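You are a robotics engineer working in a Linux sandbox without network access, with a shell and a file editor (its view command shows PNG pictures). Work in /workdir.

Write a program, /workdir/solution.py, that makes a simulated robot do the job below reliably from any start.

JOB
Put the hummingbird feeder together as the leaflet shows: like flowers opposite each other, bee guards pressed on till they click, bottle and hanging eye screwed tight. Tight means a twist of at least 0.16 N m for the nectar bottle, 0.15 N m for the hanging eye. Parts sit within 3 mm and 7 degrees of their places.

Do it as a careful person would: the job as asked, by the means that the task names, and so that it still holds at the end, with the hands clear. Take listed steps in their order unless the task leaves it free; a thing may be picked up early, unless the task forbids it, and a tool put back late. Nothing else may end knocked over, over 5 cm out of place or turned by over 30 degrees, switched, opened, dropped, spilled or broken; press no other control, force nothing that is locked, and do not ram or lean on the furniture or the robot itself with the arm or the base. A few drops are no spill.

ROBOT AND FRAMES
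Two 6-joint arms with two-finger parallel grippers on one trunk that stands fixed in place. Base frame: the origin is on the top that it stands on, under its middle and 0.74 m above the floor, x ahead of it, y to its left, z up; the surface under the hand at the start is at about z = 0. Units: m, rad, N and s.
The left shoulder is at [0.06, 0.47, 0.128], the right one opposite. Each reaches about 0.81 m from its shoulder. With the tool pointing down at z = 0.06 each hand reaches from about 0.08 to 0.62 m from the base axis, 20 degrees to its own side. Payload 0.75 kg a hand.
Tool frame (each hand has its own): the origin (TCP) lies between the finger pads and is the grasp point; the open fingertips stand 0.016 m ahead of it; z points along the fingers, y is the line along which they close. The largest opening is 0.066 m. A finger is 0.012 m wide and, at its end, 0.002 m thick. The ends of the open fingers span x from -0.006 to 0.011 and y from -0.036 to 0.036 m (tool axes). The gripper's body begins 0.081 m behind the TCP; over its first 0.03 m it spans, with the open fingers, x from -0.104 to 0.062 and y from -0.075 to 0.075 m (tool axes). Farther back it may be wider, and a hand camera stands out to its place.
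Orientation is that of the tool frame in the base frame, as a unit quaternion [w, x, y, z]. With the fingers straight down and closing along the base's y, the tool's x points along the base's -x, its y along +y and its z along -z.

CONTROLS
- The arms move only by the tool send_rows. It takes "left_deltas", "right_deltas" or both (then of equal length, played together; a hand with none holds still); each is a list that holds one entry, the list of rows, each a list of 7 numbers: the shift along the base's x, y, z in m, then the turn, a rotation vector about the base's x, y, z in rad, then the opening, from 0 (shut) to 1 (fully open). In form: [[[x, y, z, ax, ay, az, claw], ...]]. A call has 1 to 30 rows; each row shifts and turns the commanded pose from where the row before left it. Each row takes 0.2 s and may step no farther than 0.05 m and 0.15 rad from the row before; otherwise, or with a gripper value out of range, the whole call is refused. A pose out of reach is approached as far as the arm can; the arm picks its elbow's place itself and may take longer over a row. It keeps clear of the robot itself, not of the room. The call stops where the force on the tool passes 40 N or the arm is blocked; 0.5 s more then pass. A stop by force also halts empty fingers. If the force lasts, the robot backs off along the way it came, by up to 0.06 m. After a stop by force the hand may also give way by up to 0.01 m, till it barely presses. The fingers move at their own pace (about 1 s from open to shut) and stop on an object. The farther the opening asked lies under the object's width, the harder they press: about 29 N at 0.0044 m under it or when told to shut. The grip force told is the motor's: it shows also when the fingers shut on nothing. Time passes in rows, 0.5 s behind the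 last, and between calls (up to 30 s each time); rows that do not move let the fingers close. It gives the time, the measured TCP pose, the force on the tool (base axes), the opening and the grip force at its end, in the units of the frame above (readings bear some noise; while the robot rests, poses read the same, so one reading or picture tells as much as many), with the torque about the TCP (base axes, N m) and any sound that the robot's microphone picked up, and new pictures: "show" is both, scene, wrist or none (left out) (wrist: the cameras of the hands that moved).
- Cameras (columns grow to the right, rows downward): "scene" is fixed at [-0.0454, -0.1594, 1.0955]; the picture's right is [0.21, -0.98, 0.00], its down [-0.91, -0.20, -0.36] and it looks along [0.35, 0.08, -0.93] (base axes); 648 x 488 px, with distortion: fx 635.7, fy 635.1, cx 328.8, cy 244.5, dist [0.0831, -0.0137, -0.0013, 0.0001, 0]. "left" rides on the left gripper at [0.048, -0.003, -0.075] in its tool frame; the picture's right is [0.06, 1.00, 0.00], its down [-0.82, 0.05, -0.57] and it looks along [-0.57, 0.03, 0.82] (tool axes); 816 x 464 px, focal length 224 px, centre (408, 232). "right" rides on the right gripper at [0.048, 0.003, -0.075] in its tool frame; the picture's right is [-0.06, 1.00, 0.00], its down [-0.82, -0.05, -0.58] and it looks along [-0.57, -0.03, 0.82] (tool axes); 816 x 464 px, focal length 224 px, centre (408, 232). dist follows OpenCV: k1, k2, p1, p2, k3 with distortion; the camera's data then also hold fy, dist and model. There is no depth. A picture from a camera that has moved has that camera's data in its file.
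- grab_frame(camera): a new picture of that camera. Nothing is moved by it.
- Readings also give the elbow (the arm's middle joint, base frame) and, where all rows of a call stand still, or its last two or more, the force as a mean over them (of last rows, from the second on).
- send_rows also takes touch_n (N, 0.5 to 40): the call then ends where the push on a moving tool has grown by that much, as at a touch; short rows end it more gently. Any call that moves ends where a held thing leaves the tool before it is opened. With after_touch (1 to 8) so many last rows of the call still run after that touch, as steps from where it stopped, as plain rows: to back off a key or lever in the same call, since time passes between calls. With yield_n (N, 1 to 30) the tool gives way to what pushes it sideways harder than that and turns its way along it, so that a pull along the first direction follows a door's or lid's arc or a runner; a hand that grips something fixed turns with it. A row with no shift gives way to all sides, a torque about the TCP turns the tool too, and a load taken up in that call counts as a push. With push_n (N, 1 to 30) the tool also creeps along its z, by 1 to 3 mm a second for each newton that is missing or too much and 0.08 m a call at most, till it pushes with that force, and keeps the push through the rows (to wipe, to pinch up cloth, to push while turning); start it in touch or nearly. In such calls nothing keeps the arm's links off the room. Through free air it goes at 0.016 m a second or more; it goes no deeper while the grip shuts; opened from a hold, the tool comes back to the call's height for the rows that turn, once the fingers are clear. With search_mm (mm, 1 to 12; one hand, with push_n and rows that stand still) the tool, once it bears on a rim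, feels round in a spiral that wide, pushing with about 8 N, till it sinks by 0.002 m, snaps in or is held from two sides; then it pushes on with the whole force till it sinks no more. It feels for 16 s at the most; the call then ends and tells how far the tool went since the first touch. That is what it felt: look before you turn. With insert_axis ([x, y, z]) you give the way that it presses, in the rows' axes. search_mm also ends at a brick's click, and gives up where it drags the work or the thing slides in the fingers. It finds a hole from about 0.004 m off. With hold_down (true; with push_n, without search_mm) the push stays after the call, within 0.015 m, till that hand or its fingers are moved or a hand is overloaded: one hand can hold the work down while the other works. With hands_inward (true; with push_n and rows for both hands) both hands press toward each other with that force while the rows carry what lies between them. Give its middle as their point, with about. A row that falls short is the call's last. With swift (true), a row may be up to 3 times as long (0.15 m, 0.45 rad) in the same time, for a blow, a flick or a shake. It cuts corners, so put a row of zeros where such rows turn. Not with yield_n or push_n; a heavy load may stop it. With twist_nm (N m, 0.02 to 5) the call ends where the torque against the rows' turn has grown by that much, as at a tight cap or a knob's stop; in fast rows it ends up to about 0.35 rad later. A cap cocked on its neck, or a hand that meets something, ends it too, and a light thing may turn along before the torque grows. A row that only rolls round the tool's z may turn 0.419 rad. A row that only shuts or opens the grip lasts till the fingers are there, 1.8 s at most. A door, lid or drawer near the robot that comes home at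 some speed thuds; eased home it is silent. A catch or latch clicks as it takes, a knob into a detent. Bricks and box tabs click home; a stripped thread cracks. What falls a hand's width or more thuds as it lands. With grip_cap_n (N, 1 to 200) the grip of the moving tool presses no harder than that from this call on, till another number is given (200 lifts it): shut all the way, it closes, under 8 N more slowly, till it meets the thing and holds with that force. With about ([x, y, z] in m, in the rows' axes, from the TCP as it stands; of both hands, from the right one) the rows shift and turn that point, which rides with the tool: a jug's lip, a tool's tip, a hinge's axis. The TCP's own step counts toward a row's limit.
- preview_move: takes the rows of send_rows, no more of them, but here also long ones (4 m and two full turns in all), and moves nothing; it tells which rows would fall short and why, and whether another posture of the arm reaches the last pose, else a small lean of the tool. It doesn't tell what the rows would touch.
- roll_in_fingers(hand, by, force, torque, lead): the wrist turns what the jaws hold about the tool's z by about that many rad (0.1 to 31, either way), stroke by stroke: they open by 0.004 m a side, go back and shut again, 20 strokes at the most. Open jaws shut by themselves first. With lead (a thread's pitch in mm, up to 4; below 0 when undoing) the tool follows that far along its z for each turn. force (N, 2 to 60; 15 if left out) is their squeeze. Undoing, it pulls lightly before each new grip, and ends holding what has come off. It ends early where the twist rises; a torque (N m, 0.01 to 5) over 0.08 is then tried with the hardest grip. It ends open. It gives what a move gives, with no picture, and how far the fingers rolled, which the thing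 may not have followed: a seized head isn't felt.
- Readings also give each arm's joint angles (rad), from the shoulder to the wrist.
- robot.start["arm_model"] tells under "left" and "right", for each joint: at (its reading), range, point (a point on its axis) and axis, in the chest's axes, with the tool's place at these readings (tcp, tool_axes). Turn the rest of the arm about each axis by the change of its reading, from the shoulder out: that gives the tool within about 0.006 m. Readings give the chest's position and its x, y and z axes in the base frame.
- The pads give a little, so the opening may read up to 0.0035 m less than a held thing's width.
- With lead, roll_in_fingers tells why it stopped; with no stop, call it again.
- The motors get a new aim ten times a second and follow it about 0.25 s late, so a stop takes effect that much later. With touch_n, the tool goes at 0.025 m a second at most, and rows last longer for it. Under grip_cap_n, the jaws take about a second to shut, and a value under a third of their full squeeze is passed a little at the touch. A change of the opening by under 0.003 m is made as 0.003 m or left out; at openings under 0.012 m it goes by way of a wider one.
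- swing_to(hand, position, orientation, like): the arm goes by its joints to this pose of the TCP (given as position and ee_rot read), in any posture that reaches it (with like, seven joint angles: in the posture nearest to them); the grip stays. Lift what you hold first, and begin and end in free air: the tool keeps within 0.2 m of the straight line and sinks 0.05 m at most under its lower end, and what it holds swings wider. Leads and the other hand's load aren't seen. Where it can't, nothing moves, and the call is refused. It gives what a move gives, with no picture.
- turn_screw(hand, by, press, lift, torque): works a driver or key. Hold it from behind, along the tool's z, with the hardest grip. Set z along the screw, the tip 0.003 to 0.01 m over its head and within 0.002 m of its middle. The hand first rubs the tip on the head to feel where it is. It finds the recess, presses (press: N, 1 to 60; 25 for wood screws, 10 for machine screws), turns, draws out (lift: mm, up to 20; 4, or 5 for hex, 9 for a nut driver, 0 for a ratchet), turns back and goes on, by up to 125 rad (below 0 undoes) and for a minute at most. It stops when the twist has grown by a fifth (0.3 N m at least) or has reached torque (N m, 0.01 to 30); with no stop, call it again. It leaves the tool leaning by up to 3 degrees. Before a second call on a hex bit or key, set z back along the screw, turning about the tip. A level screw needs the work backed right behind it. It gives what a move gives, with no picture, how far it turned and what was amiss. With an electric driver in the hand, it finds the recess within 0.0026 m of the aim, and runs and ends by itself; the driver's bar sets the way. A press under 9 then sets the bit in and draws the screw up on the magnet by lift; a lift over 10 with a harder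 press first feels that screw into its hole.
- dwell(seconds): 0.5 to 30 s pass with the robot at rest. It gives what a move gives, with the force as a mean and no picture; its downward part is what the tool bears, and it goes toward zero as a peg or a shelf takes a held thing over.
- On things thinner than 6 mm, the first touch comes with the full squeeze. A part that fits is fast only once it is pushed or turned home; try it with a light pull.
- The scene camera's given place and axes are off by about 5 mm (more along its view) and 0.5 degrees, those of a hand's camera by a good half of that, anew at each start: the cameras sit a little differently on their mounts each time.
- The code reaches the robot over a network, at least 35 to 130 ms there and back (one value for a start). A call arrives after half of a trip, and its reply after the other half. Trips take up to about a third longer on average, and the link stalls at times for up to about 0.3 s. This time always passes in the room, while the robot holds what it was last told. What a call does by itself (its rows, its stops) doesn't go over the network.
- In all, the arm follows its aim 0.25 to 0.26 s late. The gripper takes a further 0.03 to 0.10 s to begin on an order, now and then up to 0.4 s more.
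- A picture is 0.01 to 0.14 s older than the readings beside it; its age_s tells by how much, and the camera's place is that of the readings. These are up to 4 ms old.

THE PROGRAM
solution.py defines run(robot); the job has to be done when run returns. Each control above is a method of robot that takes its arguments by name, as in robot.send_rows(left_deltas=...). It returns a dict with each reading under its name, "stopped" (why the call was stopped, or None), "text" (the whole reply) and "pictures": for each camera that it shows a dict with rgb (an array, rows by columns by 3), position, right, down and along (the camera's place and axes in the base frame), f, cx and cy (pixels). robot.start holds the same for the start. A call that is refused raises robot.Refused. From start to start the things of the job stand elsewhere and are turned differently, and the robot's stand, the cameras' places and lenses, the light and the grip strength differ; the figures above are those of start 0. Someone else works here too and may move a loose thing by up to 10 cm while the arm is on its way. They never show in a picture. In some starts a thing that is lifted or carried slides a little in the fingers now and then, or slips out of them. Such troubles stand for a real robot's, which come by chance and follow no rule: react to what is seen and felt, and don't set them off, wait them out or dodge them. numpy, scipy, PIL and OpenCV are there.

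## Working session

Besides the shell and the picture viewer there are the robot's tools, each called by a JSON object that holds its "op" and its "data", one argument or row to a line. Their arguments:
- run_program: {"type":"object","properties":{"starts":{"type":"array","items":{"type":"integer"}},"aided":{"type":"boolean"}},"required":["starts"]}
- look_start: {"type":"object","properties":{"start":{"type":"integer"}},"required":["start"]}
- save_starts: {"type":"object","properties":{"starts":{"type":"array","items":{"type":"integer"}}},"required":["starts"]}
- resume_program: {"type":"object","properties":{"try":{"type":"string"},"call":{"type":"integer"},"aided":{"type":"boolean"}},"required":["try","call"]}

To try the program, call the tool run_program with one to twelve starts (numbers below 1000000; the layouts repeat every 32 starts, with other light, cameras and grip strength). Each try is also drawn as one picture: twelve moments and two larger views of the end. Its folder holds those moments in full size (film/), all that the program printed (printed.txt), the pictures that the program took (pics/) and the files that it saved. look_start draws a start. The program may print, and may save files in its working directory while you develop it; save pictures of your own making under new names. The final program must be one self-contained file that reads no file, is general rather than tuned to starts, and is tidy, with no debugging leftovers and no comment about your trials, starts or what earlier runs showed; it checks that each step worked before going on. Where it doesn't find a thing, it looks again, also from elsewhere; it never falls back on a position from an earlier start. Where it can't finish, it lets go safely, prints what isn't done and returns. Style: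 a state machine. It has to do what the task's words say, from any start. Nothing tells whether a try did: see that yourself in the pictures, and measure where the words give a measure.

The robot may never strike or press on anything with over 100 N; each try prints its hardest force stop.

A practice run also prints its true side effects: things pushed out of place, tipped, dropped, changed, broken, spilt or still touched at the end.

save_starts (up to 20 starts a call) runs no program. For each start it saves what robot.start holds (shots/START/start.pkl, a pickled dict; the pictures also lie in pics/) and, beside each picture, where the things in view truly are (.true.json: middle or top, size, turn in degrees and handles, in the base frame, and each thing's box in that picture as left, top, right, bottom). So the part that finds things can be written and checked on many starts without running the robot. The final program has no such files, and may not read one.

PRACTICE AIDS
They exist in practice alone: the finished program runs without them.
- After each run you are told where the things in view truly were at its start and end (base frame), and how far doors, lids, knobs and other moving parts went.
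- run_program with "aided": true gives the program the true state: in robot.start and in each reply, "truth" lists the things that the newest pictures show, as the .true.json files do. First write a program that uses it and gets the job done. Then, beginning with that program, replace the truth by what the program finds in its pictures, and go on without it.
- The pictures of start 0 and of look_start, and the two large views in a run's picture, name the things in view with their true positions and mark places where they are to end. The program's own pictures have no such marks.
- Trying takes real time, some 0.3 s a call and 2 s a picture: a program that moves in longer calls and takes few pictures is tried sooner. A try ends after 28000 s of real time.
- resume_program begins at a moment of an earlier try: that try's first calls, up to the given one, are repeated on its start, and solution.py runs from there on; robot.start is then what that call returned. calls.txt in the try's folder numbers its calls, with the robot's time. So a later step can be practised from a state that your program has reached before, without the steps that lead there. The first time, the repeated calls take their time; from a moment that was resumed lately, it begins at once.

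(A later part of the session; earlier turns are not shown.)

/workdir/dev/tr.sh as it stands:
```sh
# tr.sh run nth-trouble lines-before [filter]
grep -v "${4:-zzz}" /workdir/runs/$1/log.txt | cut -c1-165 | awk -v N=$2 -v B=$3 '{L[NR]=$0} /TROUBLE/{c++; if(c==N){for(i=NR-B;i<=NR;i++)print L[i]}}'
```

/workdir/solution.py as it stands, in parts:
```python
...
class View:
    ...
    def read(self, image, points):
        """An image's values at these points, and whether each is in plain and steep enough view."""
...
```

{"op": "run_program", "data": {
  "starts": [226,227,228,229,230,231,232,233,234,235,236,237],
  "aided": true
}}

```text
start 226: the program ran to its end; ended at 1077 s after 638 calls; force stops 1, the hardest at 40 N; side effects: none; picture: runs/035_start226/film.png
truly, at the start (base frame, m): feeder base middle [0.27, 0.05, 0.028], turned -90.0 degrees; perch ring middle [0.326, 0.274, 0.006], turned -106.0 degrees; white flower middle [0.114, -0.044, 0.006], turned 45.0 degrees; pink flower middle [0.408, -0.349, 0.006], turned -161.0 degrees; white flower middle [0.479, -0.193, 0.006], turned 121.0 degrees; pink flower middle [0.198, -0.214, 0.006], turned -83.0 degrees; ant moat middle [0.14, -0.335, 0.009], turned -67.0 degrees; bee guard middle [0.206, -0.12, 0.007], turned 98.0 degrees; bee guard middle [0.156, -0.165, 0.007], turned -45.0 degrees; bee guard middle [0.249, -0.152, 0.007], turned 45.0 degrees; bee guard middle [0.126, -0.122, 0.007], turned -77.0 degrees; nectar bottle middle [0.352, -0.194, 0.029], turned 135.0 degrees; hanging eye middle [0.397, 0.037, 0.008], turned -154.0 degrees; bottle holder middle [0.385, -0.14, 0.009], turned -90.0 degrees
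truly, at the end (base frame, m): feeder base middle [0.467, -0.412, 0.028], turned -154.0 degrees; perch ring middle [0.466, -0.413, 0.018], turned -153.0 degrees; white flower middle [0.451, -0.462, 0.04], turned -15.0 degrees; pink flower middle [0.417, -0.395, 0.04], turned -131.0 degrees; white flower middle [0.486, -0.362, 0.04], turned -52.0 degrees; pink flower middle [0.518, -0.428, 0.04], turned 109.0 degrees; ant moat middle [0.467, -0.412, 0.165], turned -40.0 degrees; bee guard middle [0.417, -0.395, 0.054], turned -83.0 degrees; bee guard middle [0.485, -0.362, 0.054], turned 29.0 degrees; bee guard middle [0.517, -0.43, 0.054], turned 25.0 degrees; bee guard middle [0.45, -0.462, 0.054], turned 175.0 degrees; nectar bottle middle [0.467, -0.412, 0.105], turned -93.0 degrees; hanging eye middle [0.467, -0.412, 0.19], turned 76.0 degrees; bottle holder middle [0.385, -0.14, 0.009], turned -90.0 degrees
The feeder is put together.

start 227: the program ran to its end; ended at 937 s after 533 calls; force stops 0; side effects: none; picture: runs/035_start227/film.png
truly, at the start (base frame, m): feeder base middle [0.262, -0.038, 0.028], turned 84.0 degrees; perch ring middle [0.123, 0.201, 0.006], turned -166.0 degrees; white flower middle [0.159, -0.228, 0.006], turned -76.0 degrees; pink flower middle [0.344, -0.382, 0.006], turned -97.0 degrees; white flower middle [0.246, -0.253, 0.006], turned 80.0 degrees; pink flower middle [0.251, -0.425, 0.006], turned -172.0 degrees; ant moat middle [0.423, -0.421, 0.009], turned -88.0 degrees; bee guard middle [0.008, -0.261, 0.007], turned -98.0 degrees; bee guard middle [-0.004, -0.211, 0.007], turned -33.0 degrees; bee guard middle [0.245, -0.482, 0.007], turned 123.0 degrees; bee guard middle [0.374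, -0.138, 0.007], turned 55.0 degrees; nectar bottle middle [0.368, -0.287, 0.076], turned -78.0 degrees; hanging eye middle [0.34, 0.158, 0.008], turned 52.0 degrees; bottle holder middle [0.368, -0.287, 0.009], turned -78.0 degrees; leaflet middle [0.564, -0.032, 0.133], turned -95.0 degrees
truly, at the end (base frame, m): feeder base middle [0.248, -0.081, 0.028], turned 80.0 degrees; perch ring middle [0.248, -0.082, 0.018], turned 80.0 degrees; white flower middle [0.291, -0.052, 0.04], turned -123.0 degrees; pink flower middle [0.217, -0.037, 0.04], turned 149.0 degrees; white flower middle [0.205, -0.111, 0.04], turned 107.0 degrees; pink flower middle [0.278, -0.124, 0.04], turned 105.0 degrees; ant moat middle [0.249, -0.081, 0.165], turned -180.0 degrees; bee guard middle [0.291, -0.05, 0.054], turned -172.0 degrees; bee guard middle [0.217, -0.037, 0.054], turned -18.0 degrees; bee guard middle [0.278, -0.124, 0.054], turned 68.0 degrees; bee guard middle [0.205, -0.111, 0.054], turned -98.0 degrees; nectar bottle middle [0.248, -0.081, 0.105], turned 119.0 degrees; hanging eye middle [0.248, -0.081, 0.19], turned -172.0 degrees; bottle holder middle [0.368, -0.287, 0.009], turned -78.0 degrees
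The feeder is put together.

start 228: the program ran to its end; ended at 1039 s after 647 calls; force stops 0; side effects: none; picture: runs/035_start228/film.png
truly, at the start (base frame, m): feeder base middle [0.228, -0.002, 0.028], turned 73.0 degrees; perch ring middle [0.238, 0.302, 0.006], turned 68.0 degrees; white flower middle [0.196, -0.173, 0.006], turned -153.0 degrees; pink flower middle [0.62, -0.304, 0.006], turned -9.0 degrees; white flower middle [0.376, -0.049, 0.006], turned -47.0 degrees; pink flower middle [0.403, 0.108, 0.006], turned 132.0 degrees; ant moat middle [0.356, -0.301, 0.009], turned -92.0 degrees; bee guard middle [0.351, -0.121, 0.007], turned -126.0 degrees; bee guard middle [0.436, -0.11, 0.007], turned 51.0 degrees; bee guard middle [0.238, -0.355, 0.007], turned -25.0 degrees; bee guard middle [0.341, -0.36, 0.007], turned 44.0 degrees; nectar bottle middle [0.095, -0.215, 0.029], turned 86.0 degrees; hanging eye middle [0.286, -0.195, 0.008], turned -51.0 degrees; bottle holder middle [0.435, -0.19, 0.009], turned -90.0 degrees
truly, at the end (base frame, m): feeder base middle [0.463, -0.418, 0.028], turned 39.0 degrees; perch ring middle [0.463, -0.418, 0.018], turned -140.0 degrees; white flower middle [0.458, -0.471, 0.04], turned -45.0 degrees; pink flower middle [0.516, -0.422, 0.04], turned 87.0 degrees; white flower middle [0.467, -0.365, 0.04], turned -153.0 degrees; pink flower middle [0.41, -0.413, 0.04], turned -93.0 degrees; ant moat middle [0.463, -0.419, 0.165], turned 27.0 degrees; bee guard middle [0.457, -0.47, 0.054], turned 133.0 degrees; bee guard middle [0.41, -0.412, 0.054], turned 3.0 degrees; bee guard middle [0.515, -0.423, 0.054], turned -60.0 degrees; bee guard middle [0.468, -0.365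, 0.054], turned 81.0 degrees; nectar bottle middle [0.463, -0.418, 0.105], turned -62.0 degrees; hanging eye middle [0.463, -0.418, 0.19], turned 110.0 degrees; bottle holder middle [0.435, -0.19, 0.009], turned -90.0 degrees
FLOWERS: the fingers do not hold the pink flower rightly
The feeder is put together.

start 229: the program ran to its end; ended at 1087 s after 652 calls; force stops 1, the hardest at 40 N; side effects: none; picture: runs/035_start229/film.png
truly, at the start (base frame, m): feeder base middle [0.312, 0.07, 0.028], turned -89.0 degrees; perch ring middle [0.36, 0.307, 0.006], turned -23.0 degrees; white flower middle [0.162, 0.05, 0.006], turned -71.0 degrees; pink flower middle [0.146, -0.084, 0.006], turned 121.0 degrees; white flower middle [0.409, -0.053, 0.006], turned 84.0 degrees; pink flower middle [0.199, -0.196, 0.006], turned -92.0 degrees; ant moat middle [0.391, -0.383, 0.009], turned 145.0 degrees; bee guard middle [0.252, -0.035, 0.007], turned -17.0 degrees; bee guard middle [0.383, -0.287, 0.007], turned -37.0 degrees; bee guard middle [0.513, -0.224, 0.007], turned -16.0 degrees; bee guard middle [0.325, -0.04, 0.007], turned 34.0 degrees; nectar bottle middle [0.277, -0.1, 0.029], turned -180.0 degrees; hanging eye middle [0.45, 0.047, 0.008], turned 139.0 degrees; bottle holder middle [0.435, -0.14, 0.009], turned -90.0 degrees; leaflet middle [0.631, 0.031, 0.133], turned -89.0 degrees
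truly, at the end (base frame, m): feeder base middle [0.472, -0.396, 0.028], turned -118.0 degrees; perch ring middle [0.473, -0.395, 0.018], turned -118.0 degrees; white flower middle [0.524, -0.38, 0.04], turned 5.0 degrees; pink flower middle [0.488, -0.447, 0.04], turned -91.0 degrees; white flower middle [0.421, -0.41, 0.04], turned 120.0 degrees; pink flower middle [0.457, -0.344, 0.04], turned 83.0 degrees; ant moat middle [0.473, -0.396, 0.165], turned -96.0 degrees; bee guard middle [0.457, -0.345, 0.054], turned -2.0 degrees; bee guard middle [0.523, -0.381, 0.054], turned -12.0 degrees; bee guard middle [0.422, -0.411, 0.054], turned 32.0 degrees; bee guard middle [0.488, -0.447, 0.054], turned -114.0 degrees; nectar bottle middle [0.472, -0.396, 0.105], turned -66.0 degrees; hanging eye middle [0.472, -0.396, 0.19], turned -161.0 degrees; bottle holder middle [0.435, -0.14, 0.009], turned -90.0 degrees
The feeder is put together.

start 230: the program ran to its end; ended at 951 s after 593 calls; force stops 0; side effects: none; picture: runs/035_start230/film.png
truly, at the start (base frame, m): feeder base middle [0.243, -0.053, 0.028], turned 110.0 degrees; perch ring middle [0.374, 0.291, 0.006], turned -71.0 degrees; white flower middle [0.449, -0.088, 0.006], turned -32.0 degrees; pink flower middle [0.256, -0.358, 0.006], turned 165.0 degrees; white flower middle [0.434, -0.325, 0.006], turned 63.0 degrees; pink flower middle [0.258, -0.468, 0.006], turned -93.0 degrees; ant moat middle [0.436, -0.434, 0.009], turned -65.0 degrees; bee guard middle [0.262, -0.413, 0.007], turned -156.0 degrees; bee guard middle [0.5, -0.158, 0.007], turned 90.0 degrees; bee guard middle [0.208, -0.365, 0.007], turned -41.0 degrees; bee guard middle [0.153, -0.241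, 0.007], turned 84.0 degrees; nectar bottle middle [0.279, -0.231, 0.029], turned -30.0 degrees; hanging eye middle [0.415, 0.079, 0.008], turned 36.0 degrees; bottle holder middle [0.435, -0.24, 0.009], turned -90.0 degrees
truly, at the end (base frame, m): feeder base middle [0.249, -0.06, 0.028], turned 99.0 degrees; perch ring middle [0.249, -0.061, 0.018], turned -125.0 degrees; white flower middle [0.292, -0.092, 0.04], turned 12.0 degrees; pink flower middle [0.219, -0.104, 0.04], turned -40.0 degrees; white flower middle [0.206, -0.029, 0.04], turned 127.0 degrees; pink flower middle [0.28, -0.018, 0.04], turned -30.0 degrees; ant moat middle [0.25, -0.061, 0.165], turned 133.0 degrees; bee guard middle [0.206, -0.029, 0.054], turned -28.0 degrees; bee guard middle [0.218, -0.103, 0.054], turned 108.0 degrees; bee guard middle [0.28, -0.018, 0.054], turned -15.0 degrees; bee guard middle [0.292, -0.092, 0.054], turned -23.0 degrees; nectar bottle middle [0.249, -0.06, 0.105], turned 8.0 degrees; hanging eye middle [0.249, -0.06, 0.19], turned -161.0 degrees; bottle holder middle [0.435, -0.24, 0.009], turned -90.0 degrees
The feeder is put together.

start 231: the program ran to its end; ended at 905 s after 551 calls; force stops 1, the hardest at 40 N; side effects: none; picture: runs/035_start231/film.png
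truly, at the start (base frame, m): feeder base middle [0.187, -0.019, 0.028], turned 73.0 degrees; perch ring middle [0.194, 0.284, 0.006], turned 74.0 degrees; white flower middle [0.283, -0.158, 0.006], turned -127.0 degrees; pink flower middle [0.269, -0.241, 0.006], turned -84.0 degrees; white flower middle [0.394, -0.029, 0.006], turned -22.0 degrees; pink flower middle [0.431, -0.317, 0.006], turned 166.0 degrees; ant moat middle [0.42, -0.46, 0.009], turned 129.0 degrees; bee guard middle [0.303, -0.498, 0.007], turned -87.0 degrees; bee guard middle [0.212, -0.352, 0.007], turned -72.0 degrees; bee guard middle [0.267, -0.36, 0.007], turned -130.0 degrees; bee guard middle [0.044, -0.129, 0.007], turned -106.0 degrees; nectar bottle middle [0.039, -0.219, 0.029], turned -170.0 degrees; hanging eye middle [0.409, 0.094, 0.008], turned 9.0 degrees; bottle holder middle [0.385, -0.24, 0.009], turned -90.0 degrees
truly, at the end (base frame, m): feeder base middle [0.195, -0.064, 0.028], turned -3.0 degrees; perch ring middle [0.195, -0.064, 0.018], turned 178.0 degrees; white flower middle [0.159, -0.026, 0.04], turned -102.0 degrees; pink flower middle [0.233, -0.029, 0.04], turned 165.0 degrees; white flower middle [0.231, -0.104, 0.04], turned 1.0 degrees; pink flower middle [0.156, -0.101, 0.04], turned -82.0 degrees; ant moat middle [0.195, -0.064, 0.165], turned -95.0 degrees; bee guard middle [0.235, -0.029, 0.054], turned -27.0 degrees; bee guard middle [0.23, -0.104, 0.054], turned -148.0 degrees; bee guard middle [0.16, -0.025, 0.054], turned -25.0 degrees; bee guard middle [0.155, -0.1, 0.054], turned 55.0 degrees; nectar bottle middle [0.195, -0.064, 0.105], turned -42.0 degrees; hanging eye middle [0.195, -0.064, 0.19], turned -53.0 degrees; bottle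 holder middle [0.385, -0.24, 0.009], turned -90.0 degrees
The feeder is put together.

start 232: the program ran to its end; ended at 1207 s after 737 calls; force stops 1, the hardest at 40 N; side effects: none; picture: runs/035_start232/film.png
truly, at the start (base frame, m): feeder base middle [0.332, -0.009, 0.028], turned -89.0 degrees; perch ring middle [0.396, 0.254, 0.006], turned 173.0 degrees; white flower middle [0.481, 0.021, 0.006], turned -32.0 degrees; pink flower middle [0.273, -0.218, 0.006], turned -69.0 degrees; white flower middle [0.142, -0.057, 0.006], turned -27.0 degrees; pink flower middle [0.39, -0.401, 0.006], turned -174.0 degrees; ant moat middle [0.285, -0.389, 0.009], turned -5.0 degrees; bee guard middle [0.18, 0.017, 0.007], turned 90.0 degrees; bee guard middle [0.122, -0.11, 0.007], turned -179.0 degrees; bee guard middle [0.252, -0.277, 0.007], turned 19.0 degrees; bee guard middle [0.474, -0.352, 0.007], turned -34.0 degrees; nectar bottle middle [0.498, -0.264, 0.029], turned -152.0 degrees; hanging eye middle [0.452, -0.079, 0.008], turned -51.0 degrees; bottle holder middle [0.435, -0.19, 0.009], turned -90.0 degrees; leaflet middle [0.619, 0.0, 0.133], turned -90.0 degrees
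truly, at the end (base frame, m): feeder base middle [0.278, -0.084, 0.028], turned -117.0 degrees; perch ring middle [0.278, -0.085, 0.018], turned -162.0 degrees; white flower middle [0.295, -0.134, 0.04], turned 53.0 degrees; pink flower middle [0.329, -0.069, 0.04], turned -143.0 degrees; white flower middle [0.263, -0.035, 0.04], turned -55.0 degrees; pink flower middle [0.227, -0.101, 0.04], turned -139.0 degrees; ant moat middle [0.279, -0.085, 0.165], turned 161.0 degrees; bee guard middle [0.228, -0.1, 0.054], turned -39.0 degrees; bee guard middle [0.262, -0.034, 0.054], turned -66.0 degrees; bee guard middle [0.329, -0.068, 0.054], turned 41.0 degrees; bee guard middle [0.294, -0.135, 0.054], turned 155.0 degrees; nectar bottle middle [0.278, -0.084, 0.105], turned -15.0 degrees; hanging eye middle [0.278, -0.084, 0.19], turned 106.0 degrees; bottle holder middle [0.435, -0.19, 0.009], turned -90.0 degrees
RING: the left arm was stopped: stopped in row 1 (left hand): the held thing left the tool; the commanded pose is now the measured one
FLOWERS: the base is not where it was
EYE: the right arm cannot reach [ 0.336 -0.261  0.068]
The feeder is put together.

start 233: the program ran to its end; ended at 1008 s after 631 calls; force stops 0; side effects: none; picture: runs/035_start233/film.png
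truly, at the start (base frame, m): feeder base middle [0.214, -0.017, 0.028], turned -103.0 degrees; perch ring middle [0.312, 0.245, 0.006], turned -77.0 degrees; white flower middle [0.573, -0.254, 0.006], turned -49.0 degrees; pink flower middle [0.273, -0.401, 0.006], turned 13.0 degrees; white flower middle [0.226, -0.292, 0.006], turned -110.0 degrees; pink flower middle [0.181, -0.208, 0.006], turned 174.0 degrees; ant moat middle [0.443, -0.289, 0.009], turned -85.0 degrees; bee guard middle [0.455, 0.087, 0.007], turned -90.0 degrees; bee guard middle [0.349, -0.017, 0.007], turned -93.0 degrees; bee guard middle [0.373, -0.389, 0.007], turned 60.0 degrees; bee guard middle [0.227, -0.362, 0.007], turned -12.0 degrees; nectar bottle middle [0.429, -0.119, 0.029], turned -31.0 degrees; hanging eye middle [0.348, 0.047, 0.008], turned 171.0 degrees; bottle holder middle [0.435, -0.19, 0.009], turned -90.0 degrees
truly, at the end (base frame, m): feeder base middle [0.21, -0.065, 0.028], turned -178.0 degrees; perch ring middle [0.21, -0.066, 0.018], turned 93.0 degrees; white flower middle [0.171, -0.03, 0.04], turned -100.0 degrees; pink flower middle [0.174, -0.104, 0.04], turned -147.0 degrees; white flower middle [0.248, -0.1, 0.04], turned 158.0 degrees; pink flower middle [0.246, -0.025, 0.04], turned 101.0 degrees; ant moat middle [0.21, -0.066, 0.165], turned 50.0 degrees; bee guard middle [0.172, -0.028, 0.054], turned 7.0 degrees; bee guard middle [0.174, -0.103, 0.054], turned -138.0 degrees; bee guard middle [0.246, -0.026, 0.054], turned 108.0 degrees; bee guard middle [0.249, -0.101, 0.054], turned -85.0 degrees; nectar bottle middle [0.21, -0.065, 0.105], turned -44.0 degrees; hanging eye middle [0.21, -0.065, 0.19], turned 96.0 degrees; bottle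 holder middle [0.435, -0.19, 0.009], turned -90.0 degrees
FLOWERS: the white flower is not where it was
The feeder is put together.

start 234: the program ran to its end; ended at 891 s after 568 calls; force stops 0; side effects: none; picture: runs/035_start234/film.png
truly, at the start (base frame, m): feeder base middle [0.327, 0.033, 0.028], turned -85.0 degrees; perch ring middle [0.294, 0.301, 0.006], turned -5.0 degrees; white flower middle [0.127, -0.115, 0.006], turned -28.0 degrees; pink flower middle [0.479, 0.01, 0.006], turned 76.0 degrees; white flower middle [0.148, -0.248, 0.006], turned 57.0 degrees; pink flower middle [0.215, -0.101, 0.006], turned 85.0 degrees; ant moat middle [0.575, -0.279, 0.009], turned -132.0 degrees; bee guard middle [0.23, -0.188, 0.007], turned -160.0 degrees; bee guard middle [0.291, -0.202, 0.007], turned 29.0 degrees; bee guard middle [0.353, -0.16, 0.007], turned 118.0 degrees; bee guard middle [0.3, -0.288, 0.007], turned -113.0 degrees; nectar bottle middle [0.18, 0.01, 0.029], turned -90.0 degrees; hanging eye middle [0.47, 0.335, 0.008], turned 161.0 degrees; bottle holder middle [0.435, -0.19, 0.009], turned -90.0 degrees; leaflet middle [0.623, 0.082, 0.133], turned -88.0 degrees
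truly, at the end (base frame, m): feeder base middle [0.437, -0.361, 0.028], turned -101.0 degrees; perch ring middle [0.436, -0.36, 0.018], turned -146.0 degrees; white flower middle [0.466, -0.404, 0.04], turned 67.0 degrees; pink flower middle [0.392, -0.39, 0.04], turned 91.0 degrees; white flower middle [0.407, -0.316, 0.04], turned 109.0 degrees; pink flower middle [0.481, -0.331, 0.04], turned 17.0 degrees; ant moat middle [0.437, -0.362, 0.165], turned -153.0 degrees; bee guard middle [0.481, -0.331, 0.054], turned -122.0 degrees; bee guard middle [0.407, -0.317, 0.054], turned 151.0 degrees; bee guard middle [0.466, -0.405, 0.054], turned 64.0 degrees; bee guard middle [0.393, -0.39, 0.054], turned 100.0 degrees; nectar bottle middle [0.437, -0.361, 0.105], turned -43.0 degrees; hanging eye middle [0.437, -0.361, 0.19], turned 118.0 degrees; bottle holder middle [0.435, -0.19, 0.009], turned -90.0 degrees
The feeder is put together.

start 235: the program ran to its end; ended at 995 s after 613 calls; force stops 2, the hardest at 40 N; side effects: none; picture: runs/035_start235/film.png
truly, at the start (base frame, m): feeder base middle [0.196, -0.032, 0.028], turned -87.0 degrees; perch ring middle [0.221, 0.224, 0.006], turned 54.0 degrees; white flower middle [0.371, 0.031, 0.006], turned -47.0 degrees; pink flower middle [0.406, 0.172, 0.006], turned 144.0 degrees; white flower middle [0.256, -0.449, 0.006], turned 151.0 degrees; pink flower middle [0.497, -0.35, 0.006], turned -92.0 degrees; ant moat middle [0.352, -0.334, 0.009], turned 87.0 degrees; bee guard middle [0.344, -0.517, 0.007], turned -166.0 degrees; bee guard middle [0.423, -0.113, 0.007], turned 72.0 degrees; bee guard middle [0.151, -0.277, 0.007], turned -46.0 degrees; bee guard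 middle [0.188, -0.212, 0.007], turned -172.0 degrees; nectar bottle middle [0.274, -0.283, 0.029], turned -86.0 degrees; hanging eye middle [0.352, -0.095, 0.008], turned -153.0 degrees; leaflet middle [0.569, -0.05, 0.133], turned -90.0 degrees; bottle holder middle [0.385, -0.24, 0.009], turned -90.0 degrees
truly, at the end (base frame, m): feeder base middle [0.2, -0.046, 0.028], turned -106.0 degrees; perch ring middle [0.199, -0.046, 0.018], turned -60.0 degrees; white flower middle [0.154, -0.072, 0.04], turned -42.0 degrees; pink flower middle [0.174, 0.001, 0.04], turned 173.0 degrees; white flower middle [0.245, -0.02, 0.04], turned -172.0 degrees; pink flower middle [0.227, -0.093, 0.04], turned -39.0 degrees; ant moat middle [0.2, -0.045, 0.165], turned -81.0 degrees; bee guard middle [0.174, 0.001, 0.054], turned -43.0 degrees; bee guard middle [0.154, -0.071, 0.054], turned 83.0 degrees; bee guard middle [0.246, -0.02, 0.054], turned -87.0 degrees; bee guard middle [0.226, -0.092, 0.054], turned 125.0 degrees; nectar bottle middle [0.2, -0.046, 0.105], turned 13.0 degrees; hanging eye middle [0.2, -0.046, 0.19], turned 12.0 degrees; bottle holder middle [0.385, -0.24, 0.009], turned -90.0 degrees
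The feeder is put together.

start 236: the program ran to its end; ended at 1056 s after 648 calls; force stops 0; side effects: none; picture: runs/035_start236/film.png
truly, at the start (base frame, m): feeder base middle [0.232, 0.013, 0.028], turned 57.0 degrees; perch ring middle [0.354, 0.331, 0.006], turned -106.0 degrees; white flower middle [0.041, -0.119, 0.006], turned 162.0 degrees; pink flower middle [0.408, 0.005, 0.006], turned 17.0 degrees; white flower middle [0.429, -0.373, 0.006], turned 126.0 degrees; pink flower middle [0.214, -0.13, 0.006], turned 16.0 degrees; ant moat middle [0.089, -0.333, 0.009], turned -91.0 degrees; bee guard middle [0.434, -0.311, 0.007], turned 111.0 degrees; bee guard middle [0.459, 0.014, 0.007], turned 60.0 degrees; bee guard middle [0.229, -0.35, 0.007], turned 123.0 degrees; bee guard middle [0.408, -0.112, 0.007], turned 18.0 degrees; nectar bottle middle [0.318, -0.264, 0.029], turned -21.0 degrees; hanging eye middle [0.436, 0.105, 0.008], turned -25.0 degrees; bottle holder middle [0.435, -0.19, 0.009], turned -90.0 degrees; leaflet middle [0.636, -0.005, 0.133], turned -90.0 degrees
truly, at the end (base frame, m): feeder base middle [0.195, -0.078, 0.028], turned 27.0 degrees; perch ring middle [0.195, -0.078, 0.018], turned -62.0 degrees; white flower middle [0.244, -0.094, 0.04], turned -175.0 degrees; pink flower middle [0.179, -0.128, 0.04], turned 76.0 degrees; white flower middle [0.143, -0.062, 0.04], turned 147.0 degrees; pink flower middle [0.211, -0.028, 0.04], turned -16.0 degrees; ant moat middle [0.195, -0.079, 0.165], turned 128.0 degrees; bee guard middle [0.245, -0.095, 0.054], turned 94.0 degrees; bee guard middle [0.178, -0.129, 0.054], turned 58.0 degrees; bee guard middle [0.211, -0.028,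 0.054], turned 166.0 degrees; bee guard middle [0.144, -0.062, 0.054], turned -86.0 degrees; nectar bottle middle [0.195, -0.078, 0.105], turned -3.0 degrees; hanging eye middle [0.195, -0.078, 0.19], turned -28.0 degrees; bottle holder middle [0.435, -0.19, 0.009], turned -90.0 degrees
EYE: the hanging eye has slipped in the fingers
The feeder is put together.

start 237: the program ran to its end; ended at 966 s after 594 calls; force stops 0; side effects: none; picture: runs/035_start237/film.png
truly, at the start (base frame, m): feeder base middle [0.26, -0.034, 0.028], turned 87.0 degrees; perch ring middle [0.272, 0.291, 0.006], turned 58.0 degrees; white flower middle [0.246, -0.31, 0.006], turned 156.0 degrees; pink flower middle [0.241, -0.377, 0.006], turned -158.0 degrees; white flower middle [0.126, 0.023, 0.006], turned 158.0 degrees; pink flower middle [0.059, -0.271, 0.006], turned -79.0 degrees; ant moat middle [0.412, -0.055, 0.009], turned -73.0 degrees; bee guard middle [0.088, -0.133, 0.007], turned 150.0 degrees; bee guard middle [0.37, -0.262, 0.007], turned -133.0 degrees; bee guard middle [0.34, -0.354, 0.007], turned 111.0 degrees; bee guard middle [0.087, -0.2, 0.007], turned 61.0 degrees; nectar bottle middle [0.438, -0.387, 0.029], turned 128.0 degrees; hanging eye middle [0.404, 0.101, 0.008], turned -172.0 degrees; bottle holder middle [0.385, -0.19, 0.009], turned -90.0 degrees; leaflet middle [0.575, -0.011, 0.133], turned -90.0 degrees
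truly, at the end (base frame, m): feeder base middle [0.244, -0.097, 0.028], turned 59.0 degrees; perch ring middle [0.244, -0.096, 0.018], turned -120.0 degrees; white flower middle [0.257, -0.147, 0.04], turned 53.0 degrees; pink flower middle [0.193, -0.11, 0.04], turned -22.0 degrees; white flower middle [0.231, -0.046, 0.04], turned -52.0 degrees; pink flower middle [0.294, -0.084, 0.04], turned -144.0 degrees; ant moat middle [0.243, -0.096, 0.165], turned -91.0 degrees; bee guard middle [0.257, -0.148, 0.054], turned 75.0 degrees; bee guard middle [0.192, -0.11, 0.054], turned -54.0 degrees; bee guard middle [0.23, -0.045, 0.054], turned -149.0 degrees; bee guard middle [0.295, -0.083, 0.054], turned 78.0 degrees; nectar bottle middle [0.244, -0.097, 0.105], turned -14.0 degrees; hanging eye middle [0.244, -0.097, 0.19], turned 170.0 degrees; bottle holder middle [0.385, -0.19, 0.009], turned -90.0 degrees
FLOWERS: the pink flower is not where it was
The feeder is put together.
```

```bash
cd /workdir; diff -r src tmp/src_034 && echo same; bash dev/tr.sh 035_start232 3 22 "bear\|fit " | cut -c1-200; echo; bash dev/tr.sh 035_start228 1 14 "bear" | cut -c1-200; echo; bash dev/tr.sh 035_start236 1 20 "bear\|fit " | cut -c1-200
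```

```text
same
#549   seen [ 291.2 -387.5] T(285 -389 z0 yaw-5 tilt0)
#551   seen [ 291.6 -387.1] T(285 -389 z0 yaw-5 tilt0)
#553     settled 2 [ 0.8  0.2 -0.5]
#557   held [ 0.4  0.4 -0.6] w 0.053 12.6 T(284 -389 z27 yaw-4 tilt0)
#564     settled 5 [-0.4 -0.1  0. ]
#565     down 1 [  0.1  -0.5 -12.5] short -0.5 4.4
#566     slipped False [0. 0. 0.] 0
#566   in [-0.3 -0.6 -8.5] [ 6.7 10.9  4.4]
#567     down 1 [ 0.3  0.6 -9.9] short -0.4 5.6
#567   let go [275.8 -83.6 157. ] [1.4 3.2 5.6]
#570   ON ant moat T(273 -85 z156 yaw179 tilt0) T(273 -85 z0 yaw-99 tilt0)
#570 TAKE hanging eye right [456.6 -76.1] -> [ 337.2 -257.6    1.8] tilts 34 62
#572   seen [455.  -76.2] T(452 -79 z-9 yaw-51 tilt104)
#574   seen [455.7 -76. ] T(452 -79 z-9 yaw-51 tilt104)
#576     settled 2 [-0.8  0.5  1.1]
#580   held [-2.6  0.5  1.8] w 0.0328 22.5 T(452 -77 z20 yaw-52 tilt104)
#584     down 1 [  0.4   2.1 -19.1] short -1.0 5.5
#585   let go [ 335.9 -258.2    0.8] [-8.4 -0.5  1. ]
#588   seen [ 335.8 -256.9] T(333 -261 z0 yaw-140 tilt0)
#588 TAKE hanging eye right [ 335.8 -256.9] -> [276.5 -86.  175. ] tilts 0 0
#590   seen [ 339.1 -258.9] T(333 -261 z0 yaw-140 tilt0)
#592   seen [ 338.4 -259.2] T(333 -261 z0 yaw-140 tilt0)
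#592 TROUBLE the right arm cannot reach [ 0.336 -0.261  0.068]

#164   ON pink flower T(521 -385 z34 yaw117 tilt0) T(473 -408 z0 yaw70 tilt0)
#164 TAKE pink flower right [399.  103.5] -> [ 424.3 -431.    55. ] tilts 24 24
#166      fit pink 0.96/97 [-3.   3.9 -0.2] [0.  0.  2.5]
#166      fit pink 0.96/97 [-3.   3.9 -0.2] [0. 0. 0.]
#166      fit pink 0.76/97 [-3.1  4.7  0.7] [0.  0.  0.7]
#166   seen [395.9 107.4] T(403 108 z0 yaw132 tilt0)
#168      fit pink 0.94/127 [-0.1 -0.2 -0.9] [-0.  -0.   0.6]
#168      fit pink 0.94/127 [-0.1 -0.2 -0.9] [-0. -0.  0.]
#168      fit pink 0.86/126 [-0.3 -0.   1.6] [ 0.   0.  -0.3]
#168      fit pink 0.96/96 [ 0.1  0.3 -0.6] [ 0.   0.  -0.4]
#168      fit pink 0.96/96 [ 0.1  0.3 -0.6] [ 0.   0.  -0.5]
#168      fit pink 0.83/98 [0.2 0.4 3.4] [ 0.   0.  -0.1]
#168   seen [395.8 107.2] T(403 108 z0 yaw132 tilt0)
#171     settled 3 [ 0.7 -0.4  0.3]
#173 TROUBLE the fingers do not hold the pink flower rightly

#460   in [ 0.6 -0.6 -8.4] [0.1 1.3 5.4]
#461     down 1 [-0.4  0.4 -8.7] short 0.9 3.5
#461   let go [199.8 -80.3 159.9] [3.1 8.2 3.5]
#464   ON ant moat T(201 -80 z156 yaw156 tilt0) T(201 -80 z0 yaw54 tilt0)
#464 TAKE hanging eye right [433.1 103.8] -> [ 305.  -225.     0.2] tilts 39 65
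#466   seen [433.3 107.6] T(436 105 z-9 yaw-25 tilt104)
#468   seen [433.2 107.5] T(436 105 z-9 yaw-25 tilt104)
#470     settled 2 [0.2 0.2 0.4]
#474   held [-2.8  0.2  1.9] w 0.0327 21.9 T(436 105 z23 yaw-26 tilt104)
#479     down 2 [  1.7   4.5 -17.4] short 0.6 9.6
#480   let go [ 307.6 -222.5    0.8] [-4.6  0.  -1.1]
#483   seen [ 306.7 -221.7] T(311 -226 z0 yaw-137 tilt0)
#483 TAKE hanging eye right [ 306.7 -221.7] -> [204.6 -75.  175. ] tilts 0 0
#485   seen [ 310.  -225.6] T(311 -226 z0 yaw-137 tilt0)
#487   seen [ 310.6 -224.6] T(311 -226 z0 yaw-137 tilt0)
#488     settled 1 [-0.5  0.5 -1.5]
#492   held [-1.8 -0.   0. ] w 0.0218 33.3 T(315 -230 z27 yaw-136 tilt1)
#497     settled 3 [0.5 0.1 0.1]
#499     down 2 [-0.1 -1.2 -7.2] short 0.9 9.8
#500     slipped True [-4.1  0.3  1.9] 2
#501 TROUBLE the hanging eye has slipped in the fingers
```

```bash
cd /workdir; cat src/[0-8]*.py > solution.py; cat src/10_geometry.py src/35_room.py src/50_calibration.py; python3 -m pyflakes solution.py 2>&1 | head; awk 'length>120{print FNR}' solution.py; grep -n "open(\|truth\|pickle\|#" solution.py | grep -v "# ---"; python3 - <<'E'
import ast,re,collections
s=open('/workdir/solution.py').read(); t=ast.parse(s)
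names=collections.Counter(re.findall(r'[A-Za-z_]\w*',s))
defs=[n.name for n in ast.walk(t) if isinstance(n,(ast.FunctionDef,ast.ClassDef))]+[x.id for n in t.body if isinstance(n,ast.Assign) for tg in n.targets for x in ast.walk(tg) if isinstance(x,ast.Name)]
print('used once:',[d for d in defs if names[d]<2], len(s.splitlines()))
E
```

```text
"""Puts the hummingbird feeder together: ring, flowers, bee guards, bottle, ant moat and hanging eye.

The hand cameras find the parts by fitting their outlines, after both arms have been calibrated on the feeder's base.
Job, at the end of the file, is the state machine; it uses Mounting and Handling, which use Scene and Arm.
Lengths are in metres and in the base frame unless millimetres are named.
"""
import collections
import contextlib
import copy
import enum
import itertools
import math

import cv2
import numpy as np
from scipy import ndimage
from scipy.optimize import least_squares
from scipy.spatial.transform import Rotation

UP = np.array([0.0, 0.0, 1.0])
NEVER = -math.inf


# ---------------------------------------------------------------- geometry

def turn(vector):
    return cv2.Rodrigues(np.asarray(vector, float))[0]


def turn_of(matrix):
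    return Rotation.from_matrix(matrix).as_rotvec()


def about_y(angle):
    c, s = math.cos(angle), math.sin(angle)
    return np.array([[c, 0.0, s], [0.0, 1.0, 0.0], [-s, 0.0, c]])


def about_z(angle):
    c, s = math.cos(angle), math.sin(angle)
    return np.array([[c, -s, 0.0], [s, c, 0.0], [0.0, 0.0, 1.0]])


def frame(position=(0, 0, 0), axes=None):
    result = np.eye(4)
    result[:3, 3] = position
    if axes is not None:
        result[:3, :3] = axes
    return result


def inverse(pose):
    return frame(-pose[:3, :3].T @ pose[:3, 3], pose[:3, :3].T)


def carry(pose, points):
    return np.asarray(points) @ pose[:3, :3].T + pose[:3, 3]


def shifted(pose, shift):
    return frame(pose[:3, 3] + shift, pose[:3, :3])


def norm(vector):
    return float(np.linalg.norm(vector))


def unit(vector):
    return np.asarray(vector, float) / max(norm(vector), 1e-12)


def wrap(angle, period=2 * math.pi):
    return (angle + period / 2) % period - period / 2


def heading(vector):
    return math.atan2(vector[1], vector[0])


def angle_between(a, b):
    return math.atan2(norm(np.cross(a, b)), float(np.dot(a, b)))


def on_table(x, y, yaw=0.0):
    return frame([x, y, 0.0], about_z(yaw))


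def levelled(pose):
    return on_table(*pose[:2, 3], heading(pose[:3, 0]))


def wrap_spin(axes, fold):
    """The turn of these axes, as a vector, for a thing that looks the same fold times a turn."""
    spin = heading(axes[:, 0])
    return turn_of(axes @ about_z(wrap(spin, 2 * math.pi / fold) - spin))


def hand_axes(yaw, pitch=0.0):
    """Fingers down, camera looking along the heading yaw; pitch points the fingers that way too."""
    return about_z(yaw) @ about_y(math.pi - pitch)


# ---------------------------------------------------------------- clearance

BODY = np.array([[x, y, z] for z in (-0.081, -0.13) for x, y in
                 [(0.062, -0.03), (0.062, 0), (0.062, 0.03), (-0.104, -0.025), (-0.104, 0.025), (-0.07, -0.03),
                  (-0.07, 0.03), *itertools.product((-0.035, 0.0, 0.035), (-0.075, -0.04, 0.04, 0.075))]]
                + [[0.062, y, -0.066] for y in (-0.02, 0.02)] + [[0.0, 0.0, -0.07]])
FINGER = np.array([[x, y, z] for xs, ys, z in [((-2, 8), (2,), 15), ((-7, 11), (8,), 0), ((-12, 14), (15,), -14),
                                              ((-17, 17), (3, 22), -28), ((-22, 25), (5, 22, 40), -40),
                                              ((-30, 25), (5, 42), -62)] for x in xs for y in ys])
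FIXTURES = [(0.0, 0.0, 0.05, 0.06), (-0.02, 0.0, 0.04, 1.0), (0.05, 0.47, 0.125, 0.04), (0.05, -0.47, 0.125, 0.04),
            (0.06, 0.47, 0.092, 0.21), (0.06, -0.47, 0.092, 0.21)]


def beyond(*sides):
    """The distance from a convex body, given the distances beyond its sides."""
    return np.sqrt(sum(np.maximum(side, 0) ** 2 for side in sides)) + np.minimum(np.max(sides, axis=0), 0)


class Room:
    """What the arms keep clear of: the table, the leaflet and upright cylinders (x, y, radius, top).

    Until the leaflet has been seen, they keep off a wide stretch of the table's far side.
    """

    def __init__(self):
        self.things = {}
        self.put_leaflet(on_table(0.45, 0.0), 0.32)

    def put_leaflet(self, foot, half_width=0.22):
        self.panel, self.half_width = foot @ frame(axes=about_y(LEAFLET_LEAN)), half_width

    def from_leaflet(self, points):
        behind, aside, up = ((points - self.panel[:3, 3]) @ self.panel[:3, :3]).T
        return beyond(-behind, np.abs(aside) - self.half_width, up - 0.3)

    def cylinders(self, without):
        return np.array(FIXTURES + [c for name, thing in self.things.items() if name not in without for c in thing]).T

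    def gaps(self, points, without=()):
        """How far the points are from anything but the named things."""
        x, y, radius, top = self.cylinders(without)
        apart = beyond(np.hypot(points[:, :1] - x, points[:, 1:2] - y) - radius, points[:, 2:] - top)
        gaps = np.minimum(apart.min(axis=1), self.from_leaflet(points))
        return gaps if "table" in without else np.minimum(gaps, points[:, 2])

    def gap(self, points, without=()):
        return float(self.gaps(points, without).min())

    def margin(self, places, without=()):
        """How far places on the table are from anything but the named things."""
        x, y, radius, _ = self.cylinders(without)
        apart = np.hypot(places[:, :1] - x, places[:, 1:2] - y) - radius
        return np.minimum(apart.min(axis=1), self.from_leaflet(np.c_[places, np.zeros(len(places))]))


# -------------------------------------------------------------- calibration

Solution = collections.namedtuple("Solution", "errors cost agreeing base")


def weights(covariance, least):
    """The matrix that scales misses to units of their doubt, which is no less than least."""
    return np.linalg.cholesky(np.linalg.inv(covariance + np.diag(np.square(least)))).T


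class Calibration:
    """Finds an arm's joint zeros and its camera's seat from pictures of the base and of the fingers."""

    DOUBT = np.array([0.04] * 6 + [0.003] * 3 + [0.006] * 3)

    def __init__(self, arm):
        self.arm, self.seat = arm, arm.seat
        self.sightings, self.pictures, self.tips, self.last_view = [], [], None, None
        self.errors = np.zeros(12)

    def stations(self, base, chance, count):
        """Poses of the hand that show the base, with the joints as different as may be."""
        arm, poses = self.arm, []
        for _ in range(4000):
            yaw = heading(base[:3, 3] - arm.shoulder) + chance.uniform(-2.8, 2.8)
            axes = turn([*chance.uniform(-0.65, 0.65, 2), 0.0]) @ hand_axes(yaw)
            aside = about_z(yaw)[:, 0] * chance.uniform(0.02, 0.05)
            pose = frame(base[:3, 3] + UP * 0.04 - axes[:, 2] * chance.uniform(0.09, 0.16) + aside, axes)
            if len(poses) < 80 and arm.ease(pose) > 0.15 and arm.room.gap(arm.outline(pose)) > 0.03:
                poses.append(pose)
        if len(poses) < count:
            raise Trouble(f"the {arm.side} arm cannot get near the base")
        joints = np.array([arm.joints_for(pose) for pose in poses]) * [1, 2, 2, 1.5, 1.5, 0.5]
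        return [poses[k] for k in sorted(spread(joints, count), key=lambda k: joints[k, 5])]

    def add(self, view, found):
        weight = weights(found.spread, [0.0003] * 3 + [0.003] * 3)
        self.sightings.append((self.arm.joints, inverse(view.camera) @ found.pose, weight))
        self.pictures.append(view.rgb)
        self.last_view = view

    def measure_fingers(self):
        """The fingers stay put in all pictures while the table behind them changes."""
        view = copy.copy(self.last_view)
        view.rgb, view.camera = np.mean(self.pictures, axis=0), self.seat
        view.hidden = np.zeros_like(view.hidden)
        view = view.without(finger_roots(self.arm.width), np.eye(4), 8)
        shape = Shape("dark", fingers(self.arm.width))
        found = fit(view, shape, np.eye(4), [0.003] * 3 + [1e-5] * 3, (14, 10, 6, 4, 2, 2))
        if found.good(0.5):
            self.tips = -found.pose[:3, 3], weights(found.spread[:3, :3], [0.0005] * 3)

    def seat_with(self, errors):
        return frame(self.seat[:3, 3] + errors[6:9], turn(errors[9:12]) @ self.seat[:3, :3])

    def seen_at(self, errors, sighting):
        return self.arm.forward(sighting[0] + errors[:6]) @ self.seat_with(errors) @ sighting[1]

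    def attempt(self, groups):
        """The best errors if the base stood still during each group of sightings."""
        def misses(x):
            result = [x[:12] / self.DOUBT]
            if self.tips:
                shift, weight = self.tips
                result.append(weight @ (x[6:9] + np.cross(x[9:12], UP * 0.008 - self.seat[:3, 3]) - shift))
            for group, place in zip(groups, x[12:].reshape(-1, 3)):
                for sighting in group:
                    off = inverse(on_table(*place)) @ self.seen_at(x, sighting)
                    result.append(sighting[2] @ np.r_[off[:3, 3], wrap_spin(off[:3, :3], 4)])
            return np.concatenate(result)

        firsts = [self.seen_at(self.errors, group[0]) for group in groups]
        start = np.concatenate([self.errors] + [[*pose[:2, 3], heading(pose[:3, 0])] for pose in firsts])
        scales = np.r_[self.DOUBT, [0.01] * 3 * len(groups)]
        best = least_squares(misses, start, x_scale=scales, loss="cauchy", f_scale=3)
        misfits = np.mean(best.fun[-6 * len(self.sightings):].reshape(-1, 6) ** 2, axis=1)
        return Solution(best.x[:12], best.cost, int(np.sum(misfits < 7)), on_table(*best.x[-3:]))

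    def solve(self):
        """Updates the arm with the best solution, which allows for the base having been moved once."""
        seen = self.sightings
        best = self.attempt([seen])
        if best.agreeing < len(seen):
            splits = [self.attempt([seen[:k], seen[k:]]) for k in range(2, len(seen) - 1)]
            best = min([best] + splits, key=lambda option: option.cost)
        self.errors = best.errors
        self.arm.zero, self.arm.seat = self.errors[:6], self.seat_with(self.errors)
        return best


def reconcile(places):
    """Turns both arms' waist zeros so that they agree on the base, given where each has it; gives its pose."""
    def swung(arm, angle):
        return frame(arm.shoulder, about_z(angle)) @ frame(-arm.shoulder) @ places[arm]

    def misses(angles):
        return np.r_[(swung(arms[0], angles[0]) - swung(arms[1], angles[1]))[:2, 3] / 0.001, angles / 0.04]

    arms = list(places)
    angles = least_squares(misses, np.zeros(2), x_scale=0.01).x
    for arm, angle in zip(arms, angles):
        arm.zero[0] += arm.sense * angle
    return swung(arms[1], angles[1])
python3.13: No module named pyflakes
used once: ['recover'] 2407
```

```bash
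cd /workdir; cp solution.py tmp/final_034.py; md5sum solution.py
```

```text
b383b22f025519686f5d32ed5e0e8253  solution.py
```

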